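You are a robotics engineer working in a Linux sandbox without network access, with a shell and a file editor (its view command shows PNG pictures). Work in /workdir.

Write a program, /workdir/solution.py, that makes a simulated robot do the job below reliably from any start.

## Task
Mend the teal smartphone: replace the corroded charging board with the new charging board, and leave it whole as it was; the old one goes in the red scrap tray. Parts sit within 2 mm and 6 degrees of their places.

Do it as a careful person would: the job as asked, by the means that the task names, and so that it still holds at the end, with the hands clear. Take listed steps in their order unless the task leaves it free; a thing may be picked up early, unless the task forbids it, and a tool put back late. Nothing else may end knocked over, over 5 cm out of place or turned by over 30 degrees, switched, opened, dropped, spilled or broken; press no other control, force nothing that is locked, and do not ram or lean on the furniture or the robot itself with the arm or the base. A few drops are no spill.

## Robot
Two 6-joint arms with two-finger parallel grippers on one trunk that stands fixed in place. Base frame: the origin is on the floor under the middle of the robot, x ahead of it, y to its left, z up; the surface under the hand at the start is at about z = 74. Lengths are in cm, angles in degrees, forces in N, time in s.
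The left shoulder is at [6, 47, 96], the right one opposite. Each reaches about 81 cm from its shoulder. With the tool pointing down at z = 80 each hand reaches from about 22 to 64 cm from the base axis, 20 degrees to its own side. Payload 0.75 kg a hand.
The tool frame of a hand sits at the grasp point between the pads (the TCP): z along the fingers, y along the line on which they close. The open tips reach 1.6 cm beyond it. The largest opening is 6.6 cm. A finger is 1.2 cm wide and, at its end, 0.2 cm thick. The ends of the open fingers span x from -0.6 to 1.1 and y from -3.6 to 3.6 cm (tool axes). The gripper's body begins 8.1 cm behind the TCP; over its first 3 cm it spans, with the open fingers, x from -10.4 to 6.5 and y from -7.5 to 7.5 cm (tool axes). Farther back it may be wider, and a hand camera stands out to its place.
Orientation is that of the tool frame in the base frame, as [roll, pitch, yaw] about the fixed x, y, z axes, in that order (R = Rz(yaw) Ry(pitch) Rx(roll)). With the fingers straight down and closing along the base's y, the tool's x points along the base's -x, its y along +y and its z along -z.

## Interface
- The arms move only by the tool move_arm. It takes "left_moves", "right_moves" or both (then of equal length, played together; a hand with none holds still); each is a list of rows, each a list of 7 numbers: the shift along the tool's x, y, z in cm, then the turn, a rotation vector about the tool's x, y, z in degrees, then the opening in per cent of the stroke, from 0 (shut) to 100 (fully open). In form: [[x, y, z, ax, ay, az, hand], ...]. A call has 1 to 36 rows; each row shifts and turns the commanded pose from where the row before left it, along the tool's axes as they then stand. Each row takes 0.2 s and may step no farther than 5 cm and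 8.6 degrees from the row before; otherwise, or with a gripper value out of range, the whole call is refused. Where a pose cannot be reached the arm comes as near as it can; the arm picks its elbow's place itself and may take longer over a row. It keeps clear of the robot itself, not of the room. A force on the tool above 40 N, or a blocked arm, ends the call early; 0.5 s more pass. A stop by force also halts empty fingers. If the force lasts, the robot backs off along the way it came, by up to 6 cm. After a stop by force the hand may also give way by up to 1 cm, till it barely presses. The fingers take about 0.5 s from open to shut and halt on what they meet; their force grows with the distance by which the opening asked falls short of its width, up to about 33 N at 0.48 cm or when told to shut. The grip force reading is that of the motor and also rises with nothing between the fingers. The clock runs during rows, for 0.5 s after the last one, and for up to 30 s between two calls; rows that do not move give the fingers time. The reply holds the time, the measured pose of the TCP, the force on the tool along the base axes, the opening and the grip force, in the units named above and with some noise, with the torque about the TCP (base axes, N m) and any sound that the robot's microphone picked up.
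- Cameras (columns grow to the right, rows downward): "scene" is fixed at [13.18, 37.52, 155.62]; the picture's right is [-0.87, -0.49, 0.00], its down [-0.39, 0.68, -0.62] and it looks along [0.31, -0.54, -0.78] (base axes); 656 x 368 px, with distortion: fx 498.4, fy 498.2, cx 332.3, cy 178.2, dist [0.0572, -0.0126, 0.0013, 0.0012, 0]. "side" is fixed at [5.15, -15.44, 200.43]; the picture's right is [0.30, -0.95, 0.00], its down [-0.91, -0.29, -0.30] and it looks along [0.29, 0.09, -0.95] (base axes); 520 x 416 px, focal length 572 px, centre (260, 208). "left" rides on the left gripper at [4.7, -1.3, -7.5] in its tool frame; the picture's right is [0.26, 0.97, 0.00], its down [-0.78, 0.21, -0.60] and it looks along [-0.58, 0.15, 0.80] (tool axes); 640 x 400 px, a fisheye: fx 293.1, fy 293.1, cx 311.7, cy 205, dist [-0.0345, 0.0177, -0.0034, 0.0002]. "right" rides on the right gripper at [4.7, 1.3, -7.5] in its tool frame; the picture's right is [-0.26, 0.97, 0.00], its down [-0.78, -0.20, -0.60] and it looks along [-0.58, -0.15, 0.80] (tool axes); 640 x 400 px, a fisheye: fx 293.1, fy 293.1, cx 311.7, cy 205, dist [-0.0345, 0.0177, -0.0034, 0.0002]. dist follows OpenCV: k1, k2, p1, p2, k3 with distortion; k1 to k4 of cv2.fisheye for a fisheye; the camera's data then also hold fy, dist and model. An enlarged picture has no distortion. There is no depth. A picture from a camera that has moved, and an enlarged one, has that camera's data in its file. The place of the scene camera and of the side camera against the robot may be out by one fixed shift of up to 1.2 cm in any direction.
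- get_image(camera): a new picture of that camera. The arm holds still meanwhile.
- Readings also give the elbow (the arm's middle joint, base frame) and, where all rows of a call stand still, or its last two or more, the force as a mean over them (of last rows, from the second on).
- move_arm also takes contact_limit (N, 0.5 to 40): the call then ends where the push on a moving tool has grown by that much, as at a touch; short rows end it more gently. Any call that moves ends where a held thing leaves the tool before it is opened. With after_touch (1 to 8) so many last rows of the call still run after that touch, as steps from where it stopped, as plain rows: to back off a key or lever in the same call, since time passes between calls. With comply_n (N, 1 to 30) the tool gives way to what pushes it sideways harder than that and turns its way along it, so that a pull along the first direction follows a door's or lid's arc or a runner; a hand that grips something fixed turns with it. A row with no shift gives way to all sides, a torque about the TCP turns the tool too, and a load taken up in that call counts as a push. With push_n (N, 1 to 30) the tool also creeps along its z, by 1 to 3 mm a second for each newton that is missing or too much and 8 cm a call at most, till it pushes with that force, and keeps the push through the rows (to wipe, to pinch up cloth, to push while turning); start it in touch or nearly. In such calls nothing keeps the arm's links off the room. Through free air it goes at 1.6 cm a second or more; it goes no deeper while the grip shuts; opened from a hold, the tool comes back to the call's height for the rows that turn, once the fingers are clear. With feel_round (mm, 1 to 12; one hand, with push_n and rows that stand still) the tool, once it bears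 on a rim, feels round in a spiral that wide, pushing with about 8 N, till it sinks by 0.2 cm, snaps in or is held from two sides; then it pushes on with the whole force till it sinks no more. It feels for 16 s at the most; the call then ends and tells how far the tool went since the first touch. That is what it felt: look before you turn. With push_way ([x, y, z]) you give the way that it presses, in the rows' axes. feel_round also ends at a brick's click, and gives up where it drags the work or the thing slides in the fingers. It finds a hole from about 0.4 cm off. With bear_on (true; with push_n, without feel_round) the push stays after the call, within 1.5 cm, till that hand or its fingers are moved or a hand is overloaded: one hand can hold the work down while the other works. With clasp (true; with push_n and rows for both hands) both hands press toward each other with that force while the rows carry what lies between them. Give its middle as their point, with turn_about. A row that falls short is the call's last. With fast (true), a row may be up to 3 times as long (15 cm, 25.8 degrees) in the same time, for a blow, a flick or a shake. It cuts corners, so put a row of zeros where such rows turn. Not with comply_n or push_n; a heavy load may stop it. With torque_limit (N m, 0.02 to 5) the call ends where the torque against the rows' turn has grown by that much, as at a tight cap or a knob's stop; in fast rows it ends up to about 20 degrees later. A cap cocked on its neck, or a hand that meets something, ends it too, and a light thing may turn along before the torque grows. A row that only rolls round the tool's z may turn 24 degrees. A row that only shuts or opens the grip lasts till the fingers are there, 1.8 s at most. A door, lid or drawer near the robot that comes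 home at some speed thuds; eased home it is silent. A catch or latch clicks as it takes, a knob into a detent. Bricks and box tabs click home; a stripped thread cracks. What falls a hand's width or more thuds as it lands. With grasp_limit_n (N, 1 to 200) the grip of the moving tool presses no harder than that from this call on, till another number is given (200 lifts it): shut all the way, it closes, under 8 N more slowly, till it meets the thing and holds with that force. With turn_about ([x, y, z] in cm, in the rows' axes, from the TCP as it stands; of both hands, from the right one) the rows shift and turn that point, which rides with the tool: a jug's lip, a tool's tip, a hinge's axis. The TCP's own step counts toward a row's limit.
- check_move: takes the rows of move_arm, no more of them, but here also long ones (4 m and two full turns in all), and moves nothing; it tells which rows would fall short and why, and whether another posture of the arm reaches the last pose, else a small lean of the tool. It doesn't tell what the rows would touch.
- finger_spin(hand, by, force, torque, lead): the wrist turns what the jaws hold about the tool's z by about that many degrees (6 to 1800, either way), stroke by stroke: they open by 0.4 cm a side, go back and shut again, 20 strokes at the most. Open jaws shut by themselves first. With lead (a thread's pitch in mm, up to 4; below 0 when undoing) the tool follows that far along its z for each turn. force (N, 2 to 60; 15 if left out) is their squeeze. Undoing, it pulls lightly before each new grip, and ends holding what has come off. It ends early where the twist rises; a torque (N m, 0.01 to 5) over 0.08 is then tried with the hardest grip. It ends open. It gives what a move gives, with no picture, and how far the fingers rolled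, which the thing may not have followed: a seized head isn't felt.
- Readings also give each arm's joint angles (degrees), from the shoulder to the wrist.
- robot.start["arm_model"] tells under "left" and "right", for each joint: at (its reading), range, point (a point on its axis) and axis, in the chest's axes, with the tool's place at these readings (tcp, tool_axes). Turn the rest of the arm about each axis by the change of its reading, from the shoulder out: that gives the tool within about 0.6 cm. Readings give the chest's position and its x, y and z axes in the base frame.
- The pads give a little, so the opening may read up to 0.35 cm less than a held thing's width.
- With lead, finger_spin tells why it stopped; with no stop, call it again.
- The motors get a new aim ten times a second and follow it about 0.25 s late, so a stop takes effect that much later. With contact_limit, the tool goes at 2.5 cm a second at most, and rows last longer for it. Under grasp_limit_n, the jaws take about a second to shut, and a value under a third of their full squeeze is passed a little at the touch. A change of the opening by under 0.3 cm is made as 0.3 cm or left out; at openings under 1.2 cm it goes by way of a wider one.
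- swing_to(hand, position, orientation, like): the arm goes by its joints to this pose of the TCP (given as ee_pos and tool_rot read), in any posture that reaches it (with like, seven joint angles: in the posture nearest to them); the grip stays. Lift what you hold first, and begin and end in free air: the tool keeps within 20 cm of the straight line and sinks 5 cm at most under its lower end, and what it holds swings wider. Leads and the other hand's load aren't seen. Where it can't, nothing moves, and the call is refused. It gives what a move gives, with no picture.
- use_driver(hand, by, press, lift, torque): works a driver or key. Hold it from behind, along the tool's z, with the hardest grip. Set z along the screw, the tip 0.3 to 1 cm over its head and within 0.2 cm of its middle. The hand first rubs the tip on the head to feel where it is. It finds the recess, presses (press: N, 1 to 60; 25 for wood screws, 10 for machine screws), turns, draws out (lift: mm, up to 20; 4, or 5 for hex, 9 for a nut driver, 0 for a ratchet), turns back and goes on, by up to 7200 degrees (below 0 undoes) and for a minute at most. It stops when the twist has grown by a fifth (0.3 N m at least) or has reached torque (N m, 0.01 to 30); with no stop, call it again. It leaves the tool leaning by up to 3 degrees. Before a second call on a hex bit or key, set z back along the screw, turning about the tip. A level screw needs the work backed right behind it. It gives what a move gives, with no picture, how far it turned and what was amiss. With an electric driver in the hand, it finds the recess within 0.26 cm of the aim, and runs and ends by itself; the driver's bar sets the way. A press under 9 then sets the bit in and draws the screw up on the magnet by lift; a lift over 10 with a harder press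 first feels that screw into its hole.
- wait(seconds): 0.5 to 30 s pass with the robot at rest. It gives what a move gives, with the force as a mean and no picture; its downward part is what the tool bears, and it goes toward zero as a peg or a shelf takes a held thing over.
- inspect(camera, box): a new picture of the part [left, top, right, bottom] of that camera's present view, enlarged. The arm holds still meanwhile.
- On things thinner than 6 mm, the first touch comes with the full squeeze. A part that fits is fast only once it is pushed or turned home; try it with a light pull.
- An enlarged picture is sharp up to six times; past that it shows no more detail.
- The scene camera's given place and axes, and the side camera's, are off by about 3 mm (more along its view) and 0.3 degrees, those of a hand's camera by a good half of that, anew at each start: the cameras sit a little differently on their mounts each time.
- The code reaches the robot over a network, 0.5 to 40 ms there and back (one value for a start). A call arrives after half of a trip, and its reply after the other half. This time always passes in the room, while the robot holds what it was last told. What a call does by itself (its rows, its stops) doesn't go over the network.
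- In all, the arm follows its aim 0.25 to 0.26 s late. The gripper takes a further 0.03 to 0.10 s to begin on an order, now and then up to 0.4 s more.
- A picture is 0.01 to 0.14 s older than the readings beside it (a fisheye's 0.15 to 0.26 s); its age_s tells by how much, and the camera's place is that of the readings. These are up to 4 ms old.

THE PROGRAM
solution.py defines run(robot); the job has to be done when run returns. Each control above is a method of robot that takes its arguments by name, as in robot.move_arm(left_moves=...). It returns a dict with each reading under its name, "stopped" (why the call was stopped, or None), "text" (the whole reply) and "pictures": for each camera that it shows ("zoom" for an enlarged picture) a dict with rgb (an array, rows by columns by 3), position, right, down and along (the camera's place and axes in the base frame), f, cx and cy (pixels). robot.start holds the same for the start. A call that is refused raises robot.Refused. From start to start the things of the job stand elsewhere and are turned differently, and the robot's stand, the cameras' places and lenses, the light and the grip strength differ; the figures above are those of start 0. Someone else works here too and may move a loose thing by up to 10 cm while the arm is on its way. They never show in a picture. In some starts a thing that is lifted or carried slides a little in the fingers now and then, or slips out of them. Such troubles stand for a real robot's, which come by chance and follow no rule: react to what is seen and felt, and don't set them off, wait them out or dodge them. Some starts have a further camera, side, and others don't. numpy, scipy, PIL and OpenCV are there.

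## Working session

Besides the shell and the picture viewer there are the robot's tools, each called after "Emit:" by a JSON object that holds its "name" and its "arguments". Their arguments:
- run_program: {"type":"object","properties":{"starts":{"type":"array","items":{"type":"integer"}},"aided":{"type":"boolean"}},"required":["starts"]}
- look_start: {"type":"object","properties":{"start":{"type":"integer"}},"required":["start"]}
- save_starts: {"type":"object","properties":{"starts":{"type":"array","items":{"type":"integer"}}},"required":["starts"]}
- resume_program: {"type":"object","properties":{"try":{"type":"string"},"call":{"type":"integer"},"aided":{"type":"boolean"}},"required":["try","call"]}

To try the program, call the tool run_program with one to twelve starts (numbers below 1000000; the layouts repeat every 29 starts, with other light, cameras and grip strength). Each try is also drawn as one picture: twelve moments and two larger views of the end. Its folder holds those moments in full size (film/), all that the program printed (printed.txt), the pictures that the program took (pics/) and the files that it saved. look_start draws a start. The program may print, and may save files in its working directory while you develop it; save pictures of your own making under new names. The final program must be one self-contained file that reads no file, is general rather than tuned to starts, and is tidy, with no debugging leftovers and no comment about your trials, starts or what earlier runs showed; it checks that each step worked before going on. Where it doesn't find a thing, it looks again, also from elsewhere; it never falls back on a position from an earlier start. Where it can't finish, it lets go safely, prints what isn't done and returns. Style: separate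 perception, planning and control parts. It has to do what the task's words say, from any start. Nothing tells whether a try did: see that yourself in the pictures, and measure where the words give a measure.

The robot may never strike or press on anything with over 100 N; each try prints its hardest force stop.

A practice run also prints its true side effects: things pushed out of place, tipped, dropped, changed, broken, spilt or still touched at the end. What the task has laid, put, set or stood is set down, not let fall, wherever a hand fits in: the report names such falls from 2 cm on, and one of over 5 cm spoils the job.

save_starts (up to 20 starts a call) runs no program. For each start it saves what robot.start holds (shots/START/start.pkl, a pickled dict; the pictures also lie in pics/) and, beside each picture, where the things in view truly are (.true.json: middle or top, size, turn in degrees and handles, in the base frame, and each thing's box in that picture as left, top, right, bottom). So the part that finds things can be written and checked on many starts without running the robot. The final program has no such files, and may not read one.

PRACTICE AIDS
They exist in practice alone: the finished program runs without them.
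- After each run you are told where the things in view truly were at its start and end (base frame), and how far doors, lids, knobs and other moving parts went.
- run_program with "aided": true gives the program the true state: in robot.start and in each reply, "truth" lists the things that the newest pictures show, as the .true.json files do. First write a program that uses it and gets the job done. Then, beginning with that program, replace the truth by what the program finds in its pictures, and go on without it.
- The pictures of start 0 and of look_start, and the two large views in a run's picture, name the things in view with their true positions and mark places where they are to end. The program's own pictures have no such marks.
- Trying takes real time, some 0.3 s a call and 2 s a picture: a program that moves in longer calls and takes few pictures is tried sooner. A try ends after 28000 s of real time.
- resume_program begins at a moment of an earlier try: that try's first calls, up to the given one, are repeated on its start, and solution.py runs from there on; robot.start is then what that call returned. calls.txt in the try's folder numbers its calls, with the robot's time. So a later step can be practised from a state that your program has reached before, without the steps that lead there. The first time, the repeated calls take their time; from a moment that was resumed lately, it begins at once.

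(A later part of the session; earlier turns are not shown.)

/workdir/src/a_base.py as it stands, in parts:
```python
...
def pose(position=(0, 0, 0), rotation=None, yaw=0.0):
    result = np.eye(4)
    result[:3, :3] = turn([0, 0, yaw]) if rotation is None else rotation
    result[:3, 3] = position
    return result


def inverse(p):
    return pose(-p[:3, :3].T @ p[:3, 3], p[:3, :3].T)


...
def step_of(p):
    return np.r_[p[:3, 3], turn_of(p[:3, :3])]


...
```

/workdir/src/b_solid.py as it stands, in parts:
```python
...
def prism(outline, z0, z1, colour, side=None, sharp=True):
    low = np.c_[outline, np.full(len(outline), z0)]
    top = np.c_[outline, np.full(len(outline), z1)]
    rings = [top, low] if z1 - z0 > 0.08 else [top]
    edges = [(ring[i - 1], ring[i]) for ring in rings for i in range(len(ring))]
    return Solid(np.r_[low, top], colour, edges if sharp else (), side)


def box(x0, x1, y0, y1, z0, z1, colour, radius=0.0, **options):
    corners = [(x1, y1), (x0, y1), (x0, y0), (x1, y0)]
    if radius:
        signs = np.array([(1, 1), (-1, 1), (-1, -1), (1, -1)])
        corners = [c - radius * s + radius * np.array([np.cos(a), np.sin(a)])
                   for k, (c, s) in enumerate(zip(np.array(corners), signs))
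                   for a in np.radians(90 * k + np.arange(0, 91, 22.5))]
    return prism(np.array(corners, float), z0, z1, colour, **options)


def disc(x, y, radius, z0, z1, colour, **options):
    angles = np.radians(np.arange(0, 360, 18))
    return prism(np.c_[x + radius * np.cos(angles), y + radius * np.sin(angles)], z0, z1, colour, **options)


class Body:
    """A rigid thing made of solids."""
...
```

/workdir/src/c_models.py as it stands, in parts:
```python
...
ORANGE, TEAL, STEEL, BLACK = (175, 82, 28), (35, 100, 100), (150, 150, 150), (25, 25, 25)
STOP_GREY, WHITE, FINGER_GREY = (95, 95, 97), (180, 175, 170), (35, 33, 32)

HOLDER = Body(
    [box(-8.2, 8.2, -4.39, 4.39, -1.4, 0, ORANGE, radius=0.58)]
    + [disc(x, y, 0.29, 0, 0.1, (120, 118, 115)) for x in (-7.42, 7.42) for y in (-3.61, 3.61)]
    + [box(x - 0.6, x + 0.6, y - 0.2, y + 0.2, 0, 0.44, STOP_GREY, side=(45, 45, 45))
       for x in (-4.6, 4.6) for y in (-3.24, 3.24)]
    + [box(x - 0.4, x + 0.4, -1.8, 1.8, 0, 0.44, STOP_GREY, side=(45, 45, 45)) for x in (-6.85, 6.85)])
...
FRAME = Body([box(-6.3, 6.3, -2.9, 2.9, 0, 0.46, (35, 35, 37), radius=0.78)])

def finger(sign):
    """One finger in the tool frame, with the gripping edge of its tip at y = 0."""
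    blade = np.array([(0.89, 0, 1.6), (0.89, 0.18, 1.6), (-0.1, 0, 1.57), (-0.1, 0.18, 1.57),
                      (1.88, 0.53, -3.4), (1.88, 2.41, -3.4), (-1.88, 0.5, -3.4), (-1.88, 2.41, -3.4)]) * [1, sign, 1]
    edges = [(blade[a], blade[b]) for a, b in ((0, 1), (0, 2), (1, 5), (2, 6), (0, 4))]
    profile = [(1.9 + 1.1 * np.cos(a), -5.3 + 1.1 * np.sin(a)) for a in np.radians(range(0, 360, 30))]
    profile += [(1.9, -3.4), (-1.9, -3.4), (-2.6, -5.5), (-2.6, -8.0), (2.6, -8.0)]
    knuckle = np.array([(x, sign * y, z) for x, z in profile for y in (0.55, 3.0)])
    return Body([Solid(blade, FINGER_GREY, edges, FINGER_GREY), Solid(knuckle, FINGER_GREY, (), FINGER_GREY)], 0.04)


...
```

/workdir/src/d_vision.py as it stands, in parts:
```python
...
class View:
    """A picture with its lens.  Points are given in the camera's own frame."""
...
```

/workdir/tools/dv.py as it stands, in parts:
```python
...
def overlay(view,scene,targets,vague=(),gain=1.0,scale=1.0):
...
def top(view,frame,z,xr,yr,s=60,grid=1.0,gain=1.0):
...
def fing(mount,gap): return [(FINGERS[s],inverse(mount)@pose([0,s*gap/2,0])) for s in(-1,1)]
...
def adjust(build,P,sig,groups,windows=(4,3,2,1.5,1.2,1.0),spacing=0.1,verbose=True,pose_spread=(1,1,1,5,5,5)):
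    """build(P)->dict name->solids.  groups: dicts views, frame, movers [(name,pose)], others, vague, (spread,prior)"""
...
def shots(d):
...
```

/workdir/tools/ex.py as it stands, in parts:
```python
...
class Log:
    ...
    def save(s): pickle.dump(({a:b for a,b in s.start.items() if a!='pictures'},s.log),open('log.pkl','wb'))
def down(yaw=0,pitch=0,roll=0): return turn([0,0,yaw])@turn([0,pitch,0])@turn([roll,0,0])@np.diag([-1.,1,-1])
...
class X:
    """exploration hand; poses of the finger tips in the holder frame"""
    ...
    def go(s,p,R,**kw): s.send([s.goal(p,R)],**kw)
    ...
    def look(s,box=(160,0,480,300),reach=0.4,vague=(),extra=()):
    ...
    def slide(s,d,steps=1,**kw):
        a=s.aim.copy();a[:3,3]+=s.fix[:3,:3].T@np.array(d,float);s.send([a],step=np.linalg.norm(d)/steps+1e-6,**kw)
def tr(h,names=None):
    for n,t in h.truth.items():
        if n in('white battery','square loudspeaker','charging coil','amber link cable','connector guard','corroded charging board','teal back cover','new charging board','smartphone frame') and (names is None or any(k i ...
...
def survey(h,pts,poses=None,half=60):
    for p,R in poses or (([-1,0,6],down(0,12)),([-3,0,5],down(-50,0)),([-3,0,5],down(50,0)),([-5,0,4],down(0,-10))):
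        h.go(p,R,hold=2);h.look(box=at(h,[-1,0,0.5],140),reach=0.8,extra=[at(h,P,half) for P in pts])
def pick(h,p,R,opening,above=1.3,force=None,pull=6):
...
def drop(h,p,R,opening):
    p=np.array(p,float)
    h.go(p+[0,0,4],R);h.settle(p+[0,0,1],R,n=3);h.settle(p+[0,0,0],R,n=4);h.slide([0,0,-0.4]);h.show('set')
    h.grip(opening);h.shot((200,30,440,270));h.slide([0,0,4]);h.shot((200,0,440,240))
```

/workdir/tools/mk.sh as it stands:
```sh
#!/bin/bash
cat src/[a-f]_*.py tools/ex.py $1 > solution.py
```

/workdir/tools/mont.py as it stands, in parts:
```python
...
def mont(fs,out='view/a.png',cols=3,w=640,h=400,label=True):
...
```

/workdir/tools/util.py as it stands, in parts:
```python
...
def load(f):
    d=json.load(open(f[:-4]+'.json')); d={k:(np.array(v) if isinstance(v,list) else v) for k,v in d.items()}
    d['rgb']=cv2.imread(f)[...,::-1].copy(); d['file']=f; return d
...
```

View /workdir/view/a.png

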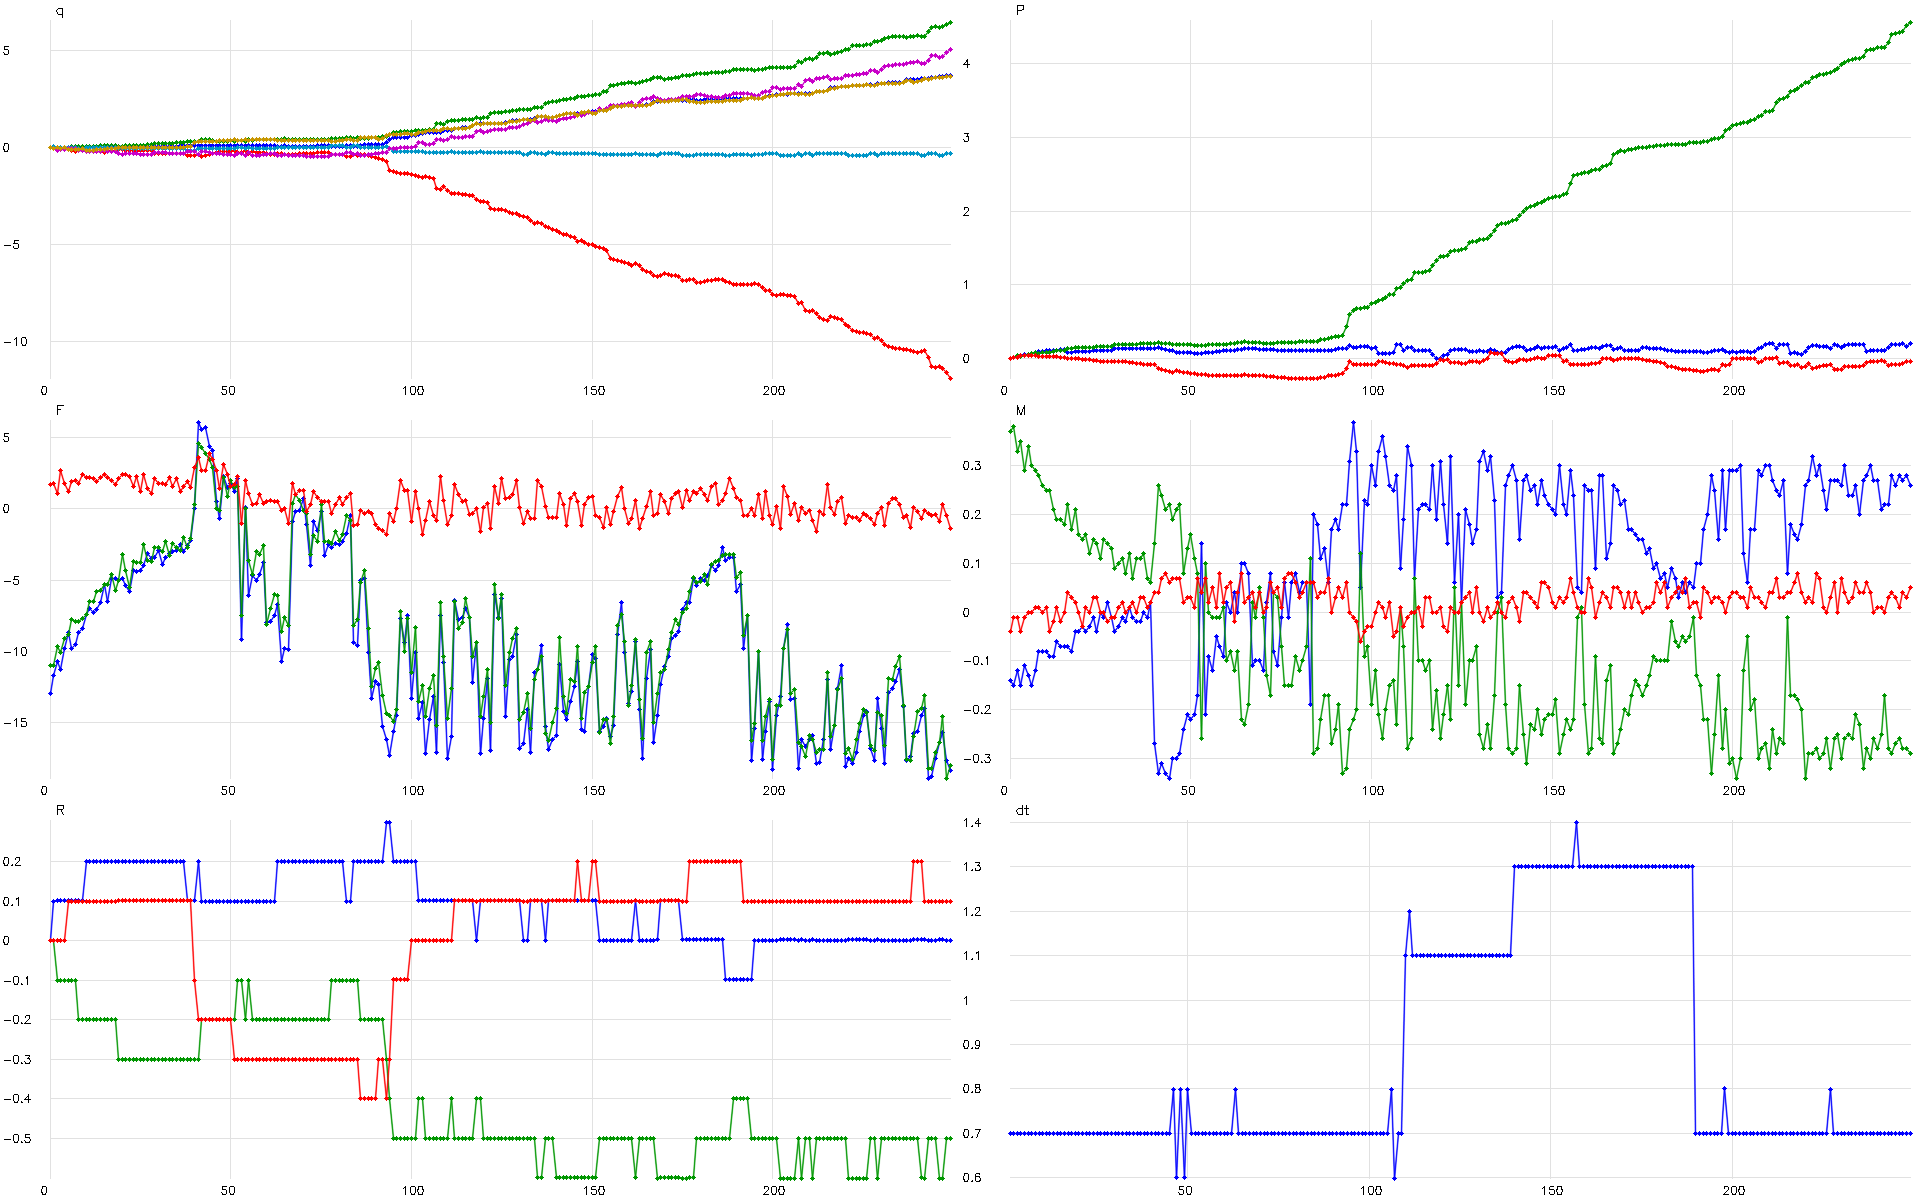

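```bash
cd /workdir; cat > /tmp/p.py <<'EOF'
exec(open('tools/dv.py').read())
S=shots('runs/010_start8')
for i,s in enumerate(S): print(i,s['file'][-12:],'frame' in s)
v=View(load(S[-16]['file']));fr=S[-16]['frame']
ims=[]
for k in (-15,-13):
    pass
a=top(View(load(S[-13]['file'])),S[-13]['frame'],0.5,(1,7),(-3.2,3.2),s=130,grid=0.5,gain=1.6)
b=top(View(load(S[-15]['file'])),S[-15]['frame'],0.5,(-7,-1),(-3.2,3.2),s=130,grid=0.5,gain=1.6)
cv2.imwrite('view/a.png',np.hstack([b,a]))
EOF
python3 /tmp/p.py
```

```text
0 003_zoom.png False
1 006_zoom.png True
2 008_zoom.png True
3 018_zoom.png True
4 028_zoom.png True
5 038_zoom.png True
6 041_zoom.png True
7 064_zoom.png False
8 066_zoom.png False
9 069_zoom.png True
10 070_zoom.png True
11 071_zoom.png True
12 072_zoom.png True
13 075_zoom.png True
14 076_zoom.png True
15 077_zoom.png True
16 078_zoom.png True
17 080_zoom.png True
18 081_zoom.png True
19 082_zoom.png True
20 083_zoom.png True
21 086_zoom.png True
22 087_zoom.png True
23 088_zoom.png True
24 089_zoom.png True
```

View /workdir/view/a.png

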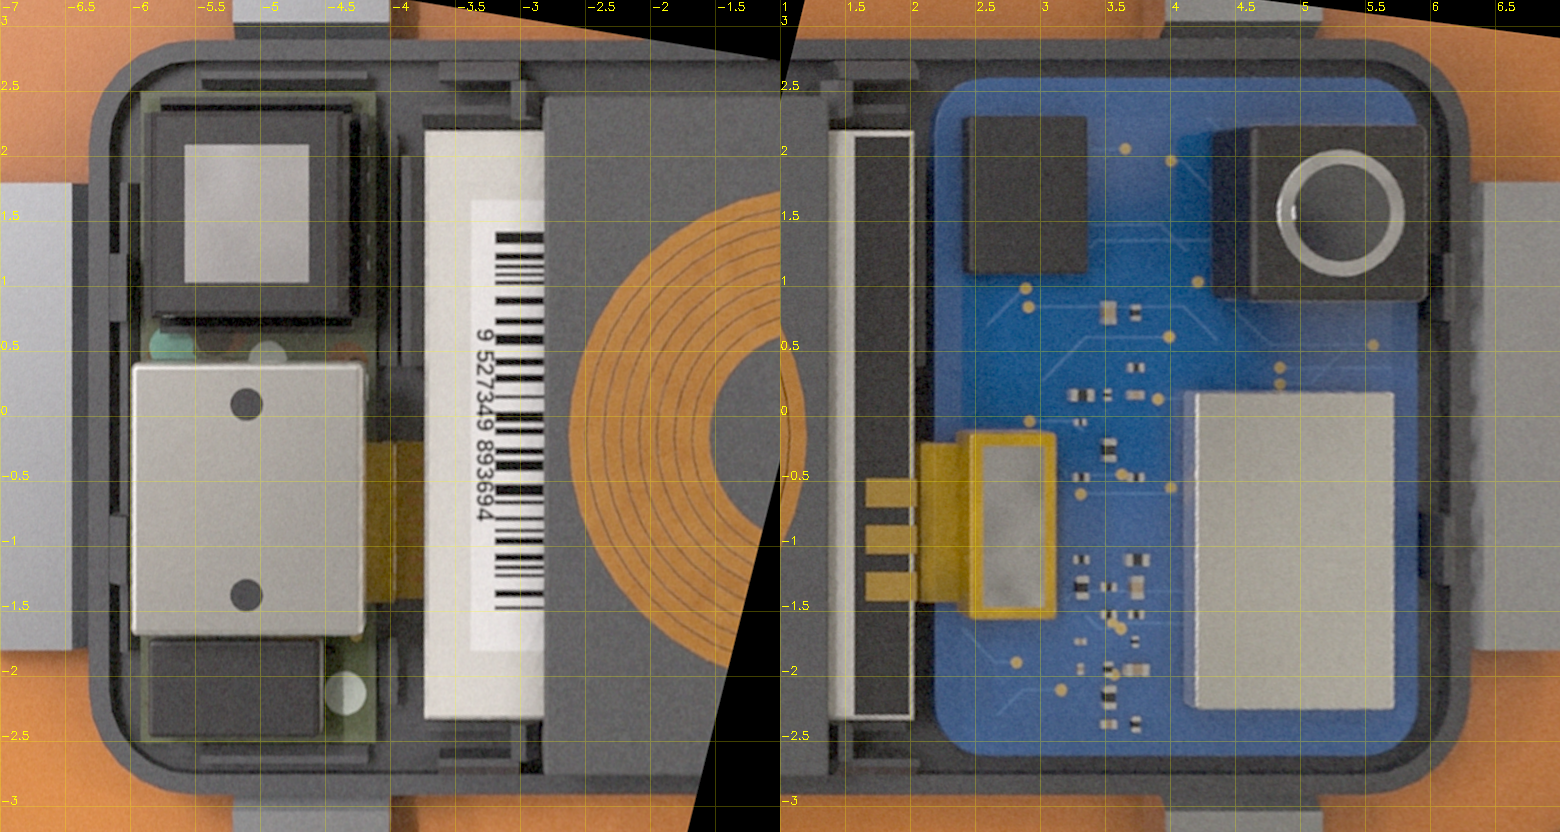

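```bash
cd /workdir; cat >> src/b_solid.py <<'EOF'
EOF
python3 - <<'EOF'
s=open('/workdir/src/b_solid.py').read()
old=s[s.index('def box('):s.index('def disc(')]
new='''def rounded(x0, x1, y0, y1, radius):
    corners = np.array([(x1, y1), (x0, y1), (x0, y0), (x1, y0)], float)
    if not radius:
        return corners
    signs = np.array([(1, 1), (-1, 1), (-1, -1), (1, -1)])
    return np.array([c - radius * s + radius * np.array([np.cos(a), np.sin(a)])
                     for k, (c, s) in enumerate(zip(corners, signs))
                     for a in np.radians(90 * k + np.arange(0, 91, 22.5))])


def box(x0, x1, y0, y1, z0, z1, colour, radius=0.0, **options):
    return prism(rounded(x0, x1, y0, y1, radius), z0, z1, colour, **options)


def wall(length, width, radius, thickness, z0, z1, colour, **options):
    """A closed wall with rounded corners about the origin, as a list of solids."""
    outer, inner = (rounded(d - length / 2, length / 2 - d, d - width / 2, width / 2 - d, radius - d)
                    for d in (0, thickness))
    pieces = [prism(np.array([outer[i - 1], outer[i], inner[i], inner[i - 1]]), z0, z1, colour, **options)
              for i in range(len(outer))]
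    for piece in pieces:
        piece.edges = piece.edges[1::2]
    return pieces


'''
open('/workdir/src/b_solid.py','w').write(s.replace(old,new))
EOF
cat > /tmp/ba1.py <<'EOF'
exec(open('tools/dv.py').read())
S=shots('runs/010_start8')[9:]
DARK=(40,40,43);BLUE=(20,50,115);AMBER=(130,90,10);COPPER=(135,75,22)
def B(P,n,c,z0=None,**k): return box(P[n+'x0'],P[n+'x1'],P[n+'y0'],P[n+'y1'],z0,P[n+'z'],c,**k)
P={}
def add(n,*v):
    for a,b in zip(('x0','x1','y0','y1','z'),v): P[n+a]=b
add('main',2.2,5.9,-2.6,2.6,0.45);add('sh',4.1,5.6,-2.2,0.2,0.7);add('chip',2.35,3.3,1.1,2.3,0.6);add('cam',4.3,5.6,0.9,2.2,1.1)
add('bat',-3.7,1.9,-2.2,2.2,0.9);add('strip',1.45,1.87,-2.15,2.15,0.905);add('coil',-2.8,1.2,-2.6,2.4,1.1);add('gd',-5.85,-4.15,-1.6,0.4,1.2)
add('spk',-5.7,-4.3,0.8,2.3,1.1);add('pat',-5.45,-4.55,1.05,2.05,1.11);add('plug',2.3,3.0,-1.5,-0.1,0.8);add('pst',2.42,2.9,-1.42,-0.2,0.81);add('blk',-5.8,-4.5,-2.4,-1.65,0.8)
P.update(wz=0.5,wl=12.6,ww=5.8,cx=-0.8,cy=-0.1,cr=1.85,ci=0.8,d1y=0.12,d2y=-1.3,dx=-5,dr=0.12,lx=4.97,ly=1.55,lr=0.45,li=0.35)
def build(P):
    return dict(h=HOLDER.solids,f=[box(-6.2,6.2,-2.8,2.8,0,0.3,(30,30,32),radius=0.68,sharp=False)]+wall(P['wl'],P['ww'],0.78,0.15,0,P['wz'],DARK,side=(25,25,26))+
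      [B(P,'main',BLUE,0.3,radius=0.4),B(P,'sh',STEEL,0.45),B(P,'chip',BLACK,0.45),B(P,'cam',BLACK,0.45),disc(P['lx'],P['ly'],P['lr'],P['camz'],P['camz']+0.01,(130,130,130)),disc(P['lx'],P['ly'],P['li'],P['camz'],P['camz']+0.015,BLACK),
       B(P,'bat',WHITE,0.4),B(P,'strip',BLACK,0.9),B(P,'coil',(52,52,54),0.6),disc(P['cx'],P['cy'],P['cr'],P['coilz'],P['coilz']+.01,COPPER),disc(P['cx'],P['cy'],P['ci'],P['coilz'],P['coilz']+.015,(52,52,54)),
       B(P,'gd',STEEL,0.8),disc(P['dx'],P['d1y'],P['dr'],P['gdz'],P['gdz']+.005,BLACK),disc(P['dx'],P['d2y'],P['dr'],P['gdz'],P['gdz']+.005,BLACK),B(P,'spk',BLACK,0.45),B(P,'pat',(120,120,120),1.1),B(P,'plug',AMBER,0.45),B(P,'pst',(115,115,115),0.78),B(P,'blk',BLACK,0.45),box(-5.9,-4.1,-2.5,2.5,0.3,0.45,(45,50,25),sharp=False)])
groups=[]
for k in range(0,16,4):
    vs=[View(load(s['file'])) for s in S[k:k+4]];fr=S[k]['frame']
    for v in vs: v.rel=inverse(vs[0].pose)@v.pose
    print([step_of(v.rel).round(2) for v in vs])
EOF
python3 /tmp/ba1.py
```

```text
[array([0., 0., 0., 0., 0., 0.]), array([ 0.  ,  0.01, -0.01, -0.  ,  0.  ,  0.  ]), array([ 0.  ,  0.01, -0.01, -0.  , -0.  ,  0.01]), array([ 0.  ,  0.01, -0.01, -0.  ,  0.  ,  0.01])]
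[array([0., 0., 0., 0., 0., 0.]), array([ 0.  ,  0.  ,  0.  , -0.  ,  0.01,  0.  ]), array([ 0.  ,  0.  ,  0.  , -0.  ,  0.01,  0.  ]), array([ 0.  ,  0.  ,  0.  , -0.  ,  0.01,  0.  ])]
[array([0., 0., 0., 0., 0., 0.]), array([-0.01,  0.01,  0.  , -0.01,  0.  ,  0.  ]), array([-0.01,  0.01,  0.  , -0.01,  0.  ,  0.  ]), array([-0.01,  0.01,  0.  , -0.01, -0.  ,  0.  ])]
[array([0., 0., 0., 0., 0., 0.]), array([ 0.,  0.,  0., -0.,  0., -0.]), array([ 0.,  0.,  0., -0.,  0., -0.]), array([-0.  , -0.01, -0.01, -0.  ,  0.  , -0.  ])]
```

```bash
cd /workdir; sed -i '$d' /tmp/ba1.py; sed -i '$d' /tmp/ba1.py; cat >> /tmp/ba1.py <<'EOF'
    groups.append(dict(views=vs,frame=fr,movers=[('h',np.eye(4)),('f',np.eye(4))],vague=fing(S[k]['mount'],S[k]['gap'])))
P=adjust(build,P,{'*':0.15},groups,windows=(8,6,5,4,3,3,2,2,1.5,1.2,1.0))
pickle.dump((P,[g['frame'] for g in groups]),open('/tmp/ba1.pkl','wb'))
Bd={k:Body(v) for k,v in build(P).items()}
ims=[]
for g,i in((0,1),(0,3),(1,1),(2,3),(3,1),(3,3)):
    G=groups[g];ims.append(overlay(G['views'][i],[(b,G['frame']) for b in Bd.values()],[0,1],gain=1.4))
mont(ims,cols=3,w=640,h=640)
EOF
time python3 /tmp/ba1.py
```

```text
support 0.837 15753 rms 0.472
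mainx0 2.254(7); mainx1 5.916(15); mainy0 -2.607(7); mainy1 2.609(5); mainz 0.491(17); shx0 4.100(150); shx1 5.610(15); shy0 -2.199(8); shy1 0.199(8); shz 0.709(16); chipx0 2.350(150); chipx1 3.307(18); chipy0 1.099(8); chipy1 2.301(7); chipz 0.659(19); camx0 4.300(150); camx1 5.570(30); camy0 0.913(10); camy1 2.191(9); camz 1.149(15); batx0 -3.702(3); batx1 1.908(8); baty0 -2.228(5); baty1 2.178(4); batz 0.896(11); stripx0 1.451(7); stripx1 1.859(8); stripy0 -2.194(8); stripy1 2.129(7); stripz 0.925(10); coilx0 -2.818(5); coilx1 1.181(6); coily0 -2.593(7); coily1 2.412(3); coilz 1.170(7); gdx0 -5.854(5); gdx1 -4.163(5); gdy0 -1.545(5); gdy1 0.441(5); gdz 1.204(10); spkx0 -5.788(5); spkx1 -4.216(6); spky0 0.707(6); spky1 2.378(5); spkz 0.882(33); patx0 -5.458(5); patx1 -4.551(5); paty0 1.047(5); paty1 2.057(6); patz 1.202(14); plugx0 2.300(150); plugx1 3.005(15); plugy0 -1.497(9); plugy1 -0.098(10); plugz 0.813(19); pstx0 2.452(11); pstx1 2.915(12); psty0 -1.408(8); psty1 -0.194(9); pstz 0.824(13); blkx0 -5.791(8); blkx1 -4.535(8); blky0 -2.388(7); blky1 -1.618(10); blkz 0.825(23); wz 0.514(7); wl 12.612(9); ww 5.807(4); cx -0.804(5); cy -0.091(3); cr 1.843(2); ci 0.800(3); d1y 0.151(5); d2y -1.252(5); dx -5.006(4); dr 0.120(2); lx 4.964(14); ly 1.555(6); lr 0.472(5); li 0.361(6)
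real	0m23.322s
user	0m32.301s
sys	0m0.396s
```

View /workdir/view/a.png

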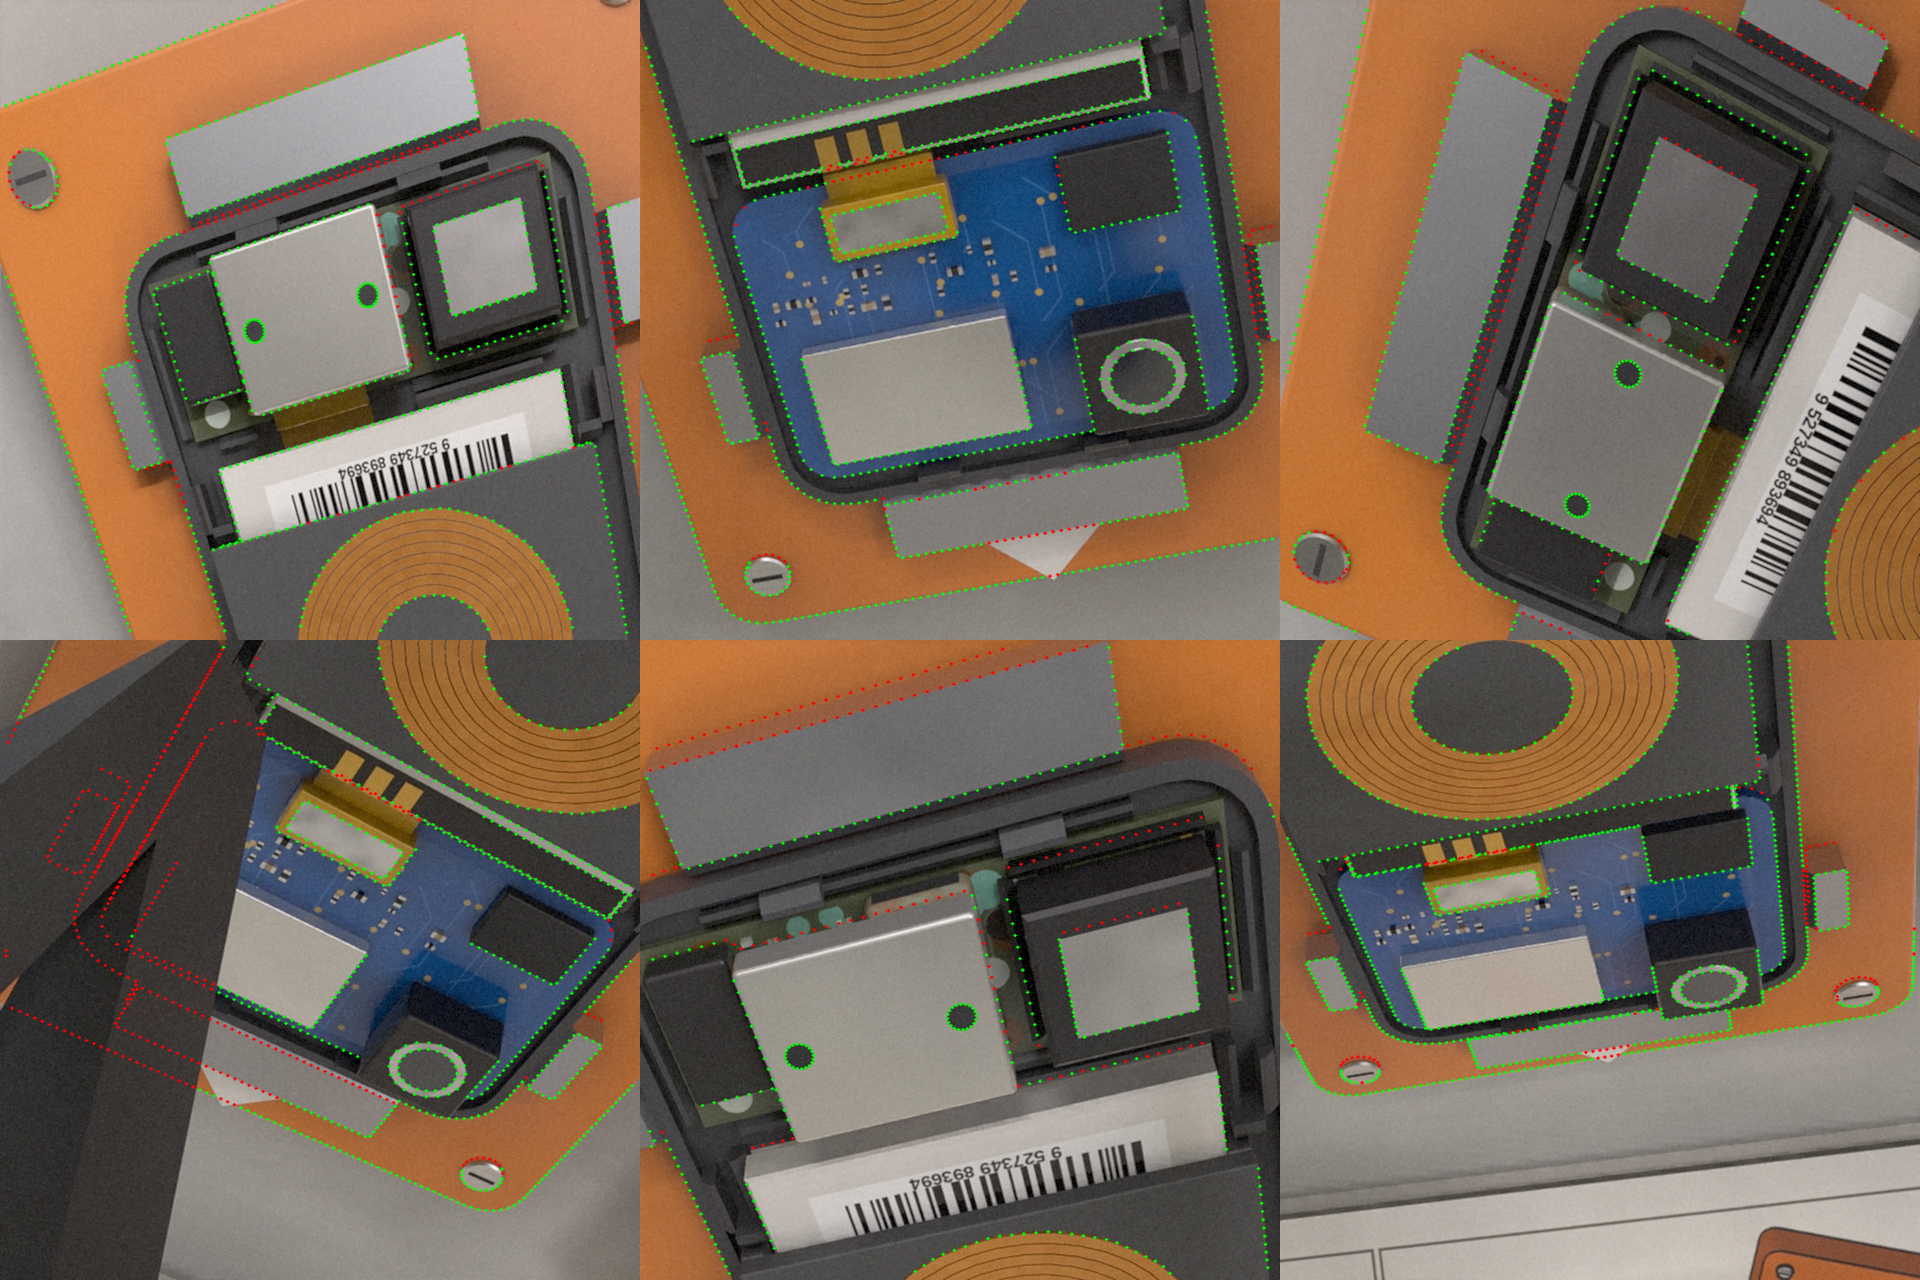

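```bash
cd /workdir; python3 - <<'EOF'
s=open('src/c_models.py').read()
old=s[s.index('FRAME = '):s.index('def finger(')]
new='''FRAME = Body([box(-6.2, 6.2, -2.8, 2.8, 0, 0.3, (30, 30, 32), radius=0.68, sharp=False)]
             + wall(12.6, 5.8, 0.78, 0.15, 0, 0.5, DARK, side=BLACK)
             + [box(2.25, 5.92, -2.6, 2.6, 0.3, 0.47, BLUE, radius=0.4), box(4.1, 5.61, -2.2, 0.2, 0.47, 0.7, STEEL),
                box(2.4, 3.3, 1.1, 2.3, 0.47, 0.65, BLACK), box(4.3, 5.6, 0.91, 2.19, 0.47, 1.13, BLACK),
                disc(4.97, 1.55, 0.47, 1.13, 1.14, STEEL), disc(4.97, 1.55, 0.36, 1.13, 1.145, BLACK)])
COIL = Body([box(-2.8, 1.2, -2.5, 2.5, 0.6, 1.15, SLATE), disc(-0.8, 0, 1.845, 1.15, 1.16, COPPER),
             disc(-0.8, 0, 0.8, 1.15, 1.165, SLATE)])
BATTERY = Body([box(-3.7, 1.9, -2.2, 2.2, 0.4, 0.9, WHITE), box(1.45, 1.86, -2.16, 2.16, 0.9, 0.91, BLACK)])
GUARD = Body([box(-5.85, -4.15, -1.55, 0.45, 0.8, 1.2, STEEL)]
             + [disc(-5, y, 0.12, 1.2, 1.205, BLACK) for y in (-1.25, 0.15)])
SPEAKER = Body([box(-5.7, -4.3, 0.8, 2.3, 0.45, 1.14, BLACK), box(-5.45, -4.55, 1.05, 2.05, 1.14, 1.15, (120, 120, 120))])
CABLE = Body([box(2.3, 3.0, -1.5, -0.1, 0.47, 0.8, AMBER), box(2.45, 2.91, -1.4, -0.2, 0.78, 0.81, (115, 115, 115))])
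OLD_BOARD = Body([box(-5.9, -4.1, -2.5, 2.5, 0.3, 0.45, (45, 50, 25)), box(-5.79, -4.54, -2.39, -1.62, 0.45, 0.8, BLACK)])


'''
s=s.replace(old,new).replace("STOP_GREY, WHITE,","DARK, SLATE, BLUE, AMBER, COPPER = (40, 40, 43), (52, 52, 54), (20, 50, 115), (130, 90, 10), (135, 75, 22)\nSTOP_GREY, WHITE,")
open('src/c_models.py','w').write(s)
s=open('tools/ex.py').read()
s+='''
def keep(h,robot):
    robot.save();pickle.dump({k:v for k,v in h.__dict__.items() if k not in('r','scene','k','wide')},open('h.pkl','wb'))
def again(robot,folder,start=8,side='right',W=(48.8,-14.5,75.4)):
    st=pickle.load(open(f'/workdir/shots/{start}/start.pkl','rb'));robot=Log(robot);now=robot.start;robot.start=st
    h=X(robot,side,pose(W));h.__dict__.update(pickle.load(open(f'/workdir/runs/{folder}/h.pkl','rb')));return robot,h
'''
open('tools/ex.py','w').write(s)
EOF
cat > /tmp/e2.py <<'EOF'
def run(robot):
    robot,h=again(robot,'010_start8')
    h.scene=[HOLDER,FRAME,BATTERY,GUARD,SPEAKER,CABLE,OLD_BOARD,COIL]
    h.go([-0.8,-0.09,4],down(),hold=2);h.look(reach=0.8)
    pick(h,[-0.8,-0.09,0.72],down(),5.8,above=1.2,force=12,pull=6);tr(h)
    h.scene.remove(COIL);h.slide([0,0,2])
    drop(h,[-16,0,-1.25],down(),6.0);tr(h)
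    h.go([-5,-0.55,5],down(-90),hold=2);h.look(reach=0.8)
    pick(h,[-5,-0.55,1.0],down(-90),2.3,above=0.9,force=30,pull=6);tr(h)
    h.scene.remove(GUARD);h.slide([0,0,2])
    drop(h,[-12,0,-1.25],down(-90),3.0);tr(h)
    survey(h,[[-5,0,0.8],[-1,0,0.8]]);tr(h)
    keep(h,robot)
EOF
tools/mk.sh /tmp/e2.py
```

```text
(no output)
```

Emit:
{"name": "resume_program", "arguments": {"try": "010_start8", "call": 79, "aided": true}}

```text
start 8: the program ran to its end; ended at 141 s after 112 calls; force stops 0; side effects: none; picture: runs/013_start8/film.png
truly, at the start (base frame, cm): new charging board middle [43.0, -2.0, 75.3], turned -90.0 degrees; smartphone frame middle [48.8, -14.5, 76.0], turned -90.0 degrees; teal back cover middle [48.8, -14.5, 76.3], turned -90.0 degrees; scrap top [53.5, -0.5, 74.4], turned -90.0 degrees; display module middle [45.5, -41.2, 75.3], turned -90.0 degrees; round loudspeaker middle [56.0, -41.2, 75.4], turned -90.0 degrees; earpiece capsule middle [45.5, -47.3, 75.3], turned -90.0 degrees; white torch lamp middle [45.5, -52.0, 75.4], turned -90.0 degrees; grey chassis middle [58.0, -49.0, 75.7], turned -90.0 degrees; rubber keypad middle [45.5, -58.0, 75.4], turned -90.0 degrees; front housing middle [58.0, -58.0, 75.6], turned -90.0 degrees; smartphone leaflet middle [72.3, -15.0, 87.3], turned -93.0 degrees; red scrap tray middle [53.5, -0.5, 75.1], turned -90.0 degrees
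truly, at the end (base frame, cm): new charging board middle [43.0, -2.0, 75.3], turned -90.0 degrees; white battery middle [47.9, -14.5, 76.0], turned -90.0 degrees; square loudspeaker middle [43.8, -13.0, 76.2], turned -90.0 degrees; charging coil middle [32.8, -15.3, 74.3], turned -89.0 degrees; smartphone frame middle [48.8, -14.5, 76.0], turned -90.0 degrees; amber link cable middle [47.8, -15.3, 75.9], turned -90.0 degrees; connector guard middle [44.2, -15.1, 76.4], turned -91.0 degrees; teal back cover middle [33.0, -24.7, 74.5], turned -89.0 degrees; corroded charging board middle [43.8, -14.5, 75.9], turned -90.0 degrees; scrap top [53.5, -0.5, 74.4], turned -90.0 degrees; red scrap tray middle [53.5, -0.5, 75.1], turned -90.0 degrees; display module middle [45.5, -41.2, 75.3], turned -90.0 degrees; smartphone leaflet middle [72.3, -15.0, 87.3], turned -93.0 degrees; round loudspeaker middle [56.0, -41.2, 75.4], turned -90.0 degrees; earpiece capsule middle [45.5, -47.3, 75.3], turned -90.0 degrees; grey chassis middle [58.0, -49.0, 75.7], turned -90.0 degrees
None off [-0.1 -2.5  0.1  1.1  0.2 -0.7] F [3.7, 2.8, -8.5] gap 0.0 25.0
80 lift tip [-5.569 -1.106  1.734] rot [ -2.5   0.1 -90. ] err None off [-0.1 -2.5 -0.1  1.   0.4 -0.7] F [0.7, 0.4, -8.8] gap 0.0 25.0
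81 lift tip [-5.51  -1.049  2.324] rot [ -2.1   0.1 -89.9] err None off [-0.1 -2.3 -0.2  1.   0.6 -0.6] F [6.7, 5.9, -9.2] gap 0.0 25.3
   T new charging board [-5.8 12.5 -0.1] [5.0, 1.8, 0.5] -90.0 0 [-0.3  0.2]
   T white battery [-0.9  0.   0.6] [4.4, 5.6, 0.5] -90.0 0 [0.4 0.9]
   T square loudspeaker [-5.   1.5  0.8] [1.5, 1.4, 0.7] -90.0 0 [0.4 1.1]
   T smartphone frame [0.  0.  0.6] [5.8, 12.6, 1.1] -90.0 0 [0.  1.1]
   T connector guard [-4.6 -0.6  1. ] [2.0, 1.7, 0.4] -91.0 0 [0.8 1.1]
   T teal back cover [-15.8 -10.2  -0.9] [5.8, 12.6, 1.0] -89.0 0 [-1.4 -0.5]
   T corroded charging board [-5.   0.   0.5] [5.0, 1.8, 0.5] -90.0 0 [0.3 0.8]
87 settle 2 tip [-12.118  -0.052  -0.436] rot [-0.2  0.1  0.1] err [-0.118 -0.052 -0.186] off [-0.3 -1.7  0.   1.6  0.3 -1.4] F [-7.1, -6.3, -4.1] gap 0.0 25.0
91 settle 3 tip [-11.937  -0.075  -1.343] rot [-0.1  0.1  0. ] err [ 0.063 -0.075 -0.093] off [ 0.2 -1.9  0.4  1.5 -0.4 -1.2] F [-0.4, -1.4, -4.3] gap 0.0 25.5
92 set tip [-11.857   0.093  -1.316] rot [  0.3  -0.  -90. ] err None off [ 0.1 -1.3  0.4  1.6 -0.6 -1.3] F [-1.6, -2.6, -0.1] gap 0.0 25.6
   T new charging board [-5.8 12.5 -0.1] [5.0, 1.8, 0.5] -90.0 0 [-0.3  0.2]
   T charging coil [-16.   -0.8  -1.1] [5.0, 4.0, 0.6] -89.0 0 [-1.4 -0.8]
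   T smartphone frame [0.  0.  0.6] [5.8, 12.6, 1.1] -90.0 0 [0.  1.1]
   T teal back cover [-15.8 -10.2  -0.9] [5.8, 12.6, 1.0] -89.0 0 [-1.4 -0.5]
98 look 0.82 895 change [ 0.032 -0.271 -0.055 -0.748 -0.239 -0.643]
102 look 0.77 690 change [-0.001  0.164  0.037  0.471  0.043  0.466]
106 look 0.66 716 change [ 0.101 -0.072 -0.009  0.527 -0.181 -0.139]
110 look 0.78 737 change [-0.029  0.12   0.142  0.341 -0.002  0.269]
   T new charging board [-5.8 12.5 -0.1] [5.0, 1.8, 0.5] -90.0 0 [-0.3  0.2]
   T white battery [-0.9  0.   0.6] [4.4, 5.6, 0.5] -90.0 0 [0.4 0.9]
   T square loudspeaker [-5.   1.5  0.8] [1.5, 1.4, 0.7] -90.0 0 [0.4 1.1]
   T smartphone frame [0.  0.  0.6] [5.8, 12.6, 1.1] -90.0 0 [0.  1.1]
   T amber link cable [-1.  -0.8  0.5] [1.4, 7.9, 0.5] -90.0 0 [0.3 0.8]
   T connector guard [-4.6 -0.6  1. ] [2.0, 1.7, 0.4] -91.0 0 [0.8 1.1]
   T teal back cover [-15.8 -10.2  -0.9] [5.8, 12.6, 1.0] -89.0 0 [-1.4 -0.5]
   T corroded charging board [-5.   0.   0.5] [5.0, 1.8, 0.5] -90.0 0 [0.3 0.8]
```

```bash
cd /workdir; grep -v '   T' runs/013_start8/printed.txt; python3 -c "
exec(open('tools/dv.py').read())
S=shots('runs/013_start8')
for i,s in enumerate(S): print(i,s['file'][-12:],'frame' in s)
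mont([S[i]['file'] for i in (3,4,6,7,9,13,14,16,17)],cols=3,w=600,h=600)"
```

```text
2 look 0.75 900 change [-0.066 -0.082 -0.151 -0.753 -0.095 -0.408]
5 look 0.74 900 change [ 0.02   0.031  0.008 -0.057  0.202  0.014]
13 settle 7 tip [-0.824 -0.003  1.811] rot [0.2 0.1 0. ] err [-0.024  0.087 -0.109] off [-0.3 -2.1  0.5  0.6 -0.3 -0.4] F [6.3, 4.6, -4.9] gap 5.79 0.2
14 look 0.76 900 change [-0.106  0.125 -0.008  0.018  0.095  0.136]
17 settle 2 tip [-0.631 -0.125  1.384] rot [ 0.1 -0.2  0.2] err [ 0.169 -0.035 -0.056] off [-0.1 -1.7  0.9  0.7 -0.8 -0.5] F [1.0, 2.0, -4.5] gap 5.79 0.0
22 settle 4 tip [-0.759  0.085  0.884] rot [ 0.3 -0.2 -0. ] err [0.041 0.175 0.164] off [ 0.  -0.5  0.2  0.7 -0.4 -0.5] F [3.6, 2.6, 0.5] gap 5.79 0.0
23 look 0.74 900 change [0.022 0.008 0.022 0.061 0.004 0.025]
24 down tip [-0.737  0.092  0.905] rot [ 0.3 -0.2 -0. ] err [0.063 0.182 0.185] off [ 0.  -0.5  0.2  0.7 -0.4 -0.5] F [3.6, 2.6, 0.5] gap 5.79 0.0
25 grip tip [-0.671  0.121  0.894] rot [ 0.3 -0.4  0. ] err [0.129 0.211 0.174] off [ 0.  -0.5  0.3  0.8 -0.2 -0.6] F [14.0, 9.1, 1.2] gap 4.96 9.3
26 look 0.73 900 change [-0.013  0.021 -0.002  0.049 -0.031  0.033]
28 lift tip [-0.684  0.129  0.892] rot [ 0.3 -0.4  0. ] err None off [-0.  -1.   0.3  0.9  0.2 -0.7] F [15.2, 9.3, -3.1] gap 4.96 9.6
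29 lift tip [-0.791  0.056  0.905] rot [ 0.1 -0.2  0. ] err None off [-0.1 -1.5  0.1  1.   0.6 -0.7] F [14.1, 8.5, -6.8] gap 4.96 9.9
30 lift tip [-0.972 -0.108  1.182] rot [-0.2  0.3  0. ] err None off [-0.  -1.6 -0.1  0.9  0.3 -0.6] F [12.1, 8.0, -8.5] gap 4.96 9.7
31 lift tip [-1.209 -0.08   1.432] rot [-0.4  0.8  0.2] err None off [-0.2 -1.9 -0.1  0.8  0.1 -0.5] F [2.1, 2.3, -8.9] gap 4.96 9.8
32 lift tip [-1.282 -0.105  1.884] rot [-0.5  1.   0.3] err None off [-0.2 -1.9 -0.1  0.7 -0.1 -0.4] F [1.8, 0.7, -9.3] gap 4.96 9.7
33 lift tip [-1.352 -0.124  2.395] rot [-0.5  1.1  0.3] err None off [-0.2 -1.8 -0.4  0.7 -0.1 -0.4] F [-2.7, -1.6, -9.0] gap 4.96 9.6
39 settle 2 tip [-16.023   0.015  -0.263] rot [ 0.2 -0.1 -0.1] err [-0.023  0.015 -0.013] off [-0.3  0.4  0.6  1.4 -0.3 -1.3] F [-0.6, 0.2, 4.8] gap 4.93 9.6
43 settle 3 tip [-15.97   -0.077  -1.24 ] rot [ 0.1 -0.1  0. ] err [ 0.03  -0.077  0.01 ] off [ 0.2  0.8 -0.3  1.3 -0.3 -1. ] F [-4.7, -7.3, 6.4] gap 4.93 10.1
44 set tip [-15.926  -0.036  -1.271] rot [ 0.2 -0.2  0. ] err None off [ 0.2  1.3 -0.3  1.3 -0.6 -1. ] F [-8.2, -9.5, 15.3] gap 4.93 10.0
50 look 0.83 900 change [ 0.09  -0.179  0.054 -0.106  0.198  0.039]
53 look 0.82 900 change [-0.005  0.056 -0.019 -0.109  0.055  0.019]
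61 settle 7 tip [-5.017 -0.686  1.825] rot [-0.3 -0.2 -0.5] err [-0.017 -0.136 -0.075] off [-0.  -0.5  0.2  1.  -0.  -0.7] F [6.3, 4.4, -1.2] gap 2.3 0.1
62 look 0.84 900 change [-0.048  0.074  0.002  0.282 -0.045  0.184]
65 settle 2 tip [-5.106 -0.584  1.555] rot [-0.1  0.2  0.1] err [-0.106 -0.034  0.015] off [-0.1  0.5 -0.2  1.1 -0.4 -0.8] F [-13.4, -11.2, 3.9] gap 2.3 0.0
70 settle 4 tip [-5.074 -0.68   1.106] rot [-0.4  0.3 -0. ] err [-0.074 -0.13   0.106] off [-0.1 -0.5  0.4  1.  -0.4 -0.8] F [-6.3, -4.4, -1.3] gap 2.3 0.1
71 look 0.86 840 change [ 0.069  0.107  0.011  0.205 -0.268  0.014]
72 down tip [-5.006 -0.573  1.117] rot [-0.2  0.   0. ] err [-0.006 -0.023  0.117] off [-0.1 -0.5  0.4  1.  -0.4 -0.8] F [-6.3, -4.4, -1.3] gap 2.3 0.1
73 grip tip [-4.911 -0.584  1.129] rot [-0.2 -0.2  0. ] err [ 0.089 -0.034  0.129] off [-0.1 -0.5  0.4  1.2 -0.2 -0.8] F [-1.3, -0.8, 0.3] gap 1.57 33.5
74 look 0.86 787 change [-0.083 -0.083 -0.018 -0.189  0.258 -0.005]
  !! stopped in row 1 (right hand): the held thing left the tool; the commanded pose is now the measured one ['heard: pop', 'stopped in row 1 (right hand): the held thing left the tool; the commanded pose is now the measured one']
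76 lift tip [-5.064 -0.755  1.223] rot [ -0.7  -0.1 -90. ] err None off [ 0.  -1.   0.4  1.  -0.1 -0.7] F [5.4, 4.1, -0.1] gap 0.0 25.3
77 lift tip [-5.085 -0.777  1.222] rot [ -0.8  -0.2 -90. ] err None off [-0.  -1.5  0.3  1.1  0.5 -0.7] F [3.7, 2.2, -4.4] gap 0.0 24.9
78 lift tip [-5.304 -0.955  1.234] rot [ -1.6  -0.  -90. ] err None off [-0.  -2.   0.2  1.   0.4 -0.7] F [5.1, 3.5, -6.1] gap 0.0 25.5
79 lift tip [-5.525 -1.122  1.305] rot [ -2.5   0.1 -90. ] err None off [-0.1 -2.5  0.1  1.1  0.2 -0.7] F [3.7, 2.8, -8.5] gap 0.0 25.0
80 lift tip [-5.569 -1.106  1.734] rot [ -2.5   0.1 -90. ] err None off [-0.1 -2.5 -0.1  1.   0.4 -0.7] F [0.7, 0.4, -8.8] gap 0.0 25.0
81 lift tip [-5.51  -1.049  2.324] rot [ -2.1   0.1 -89.9] err None off [-0.1 -2.3 -0.2  1.   0.6 -0.6] F [6.7, 5.9, -9.2] gap 0.0 25.3
87 settle 2 tip [-12.118  -0.052  -0.436] rot [-0.2  0.1  0.1] err [-0.118 -0.052 -0.186] off [-0.3 -1.7  0.   1.6  0.3 -1.4] F [-7.1, -6.3, -4.1] gap 0.0 25.0
91 settle 3 tip [-11.937  -0.075  -1.343] rot [-0.1  0.1  0. ] err [ 0.063 -0.075 -0.093] off [ 0.2 -1.9  0.4  1.5 -0.4 -1.2] F [-0.4, -1.4, -4.3] gap 0.0 25.5
92 set tip [-11.857   0.093  -1.316] rot [  0.3  -0.  -90. ] err None off [ 0.1 -1.3  0.4  1.6 -0.6 -1.3] F [-1.6, -2.6, -0.1] gap 0.0 25.6
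98 look 0.82 895 change [ 0.032 -0.271 -0.055 -0.748 -0.239 -0.643]
102 look 0.77 690 change [-0.001  0.164  0.037  0.471  0.043  0.466]
106 look 0.66 716 change [ 0.101 -0.072 -0.009  0.527 -0.181 -0.139]
110 look 0.78 737 change [-0.029  0.12   0.142  0.341 -0.002  0.269]
0 092_zoom.png True
1 095_zoom.png True
2 106_zoom.png True
3 116_zoom.png True
4 117_zoom.png True
5 119_zoom.png True
6 120_zoom.png True
7 128_zoom.png False
8 142_zoom.png False
9 144_zoom.png False
10 146_zoom.png True
11 150_zoom.png True
12 160_zoom.png True
13 170_zoom.png True
14 171_zoom.png True
15 173_zoom.png True
16 174_zoom.png True
17 182_zoom.png False
18 195_zoom.png False
19 197_zoom.png False
20 200_zoom.png True
21 201_zoom.png True
22 202_zoom.png True
23 204_zoom.png True
24 205_zoom.png True
25 206_zoom.png True
26 208_zoom.png True
27 209_zoom.png True
28 211_zoom.png True
29 213_zoom.png True
30 214_zoom.png True
31 215_zoom.png True
```

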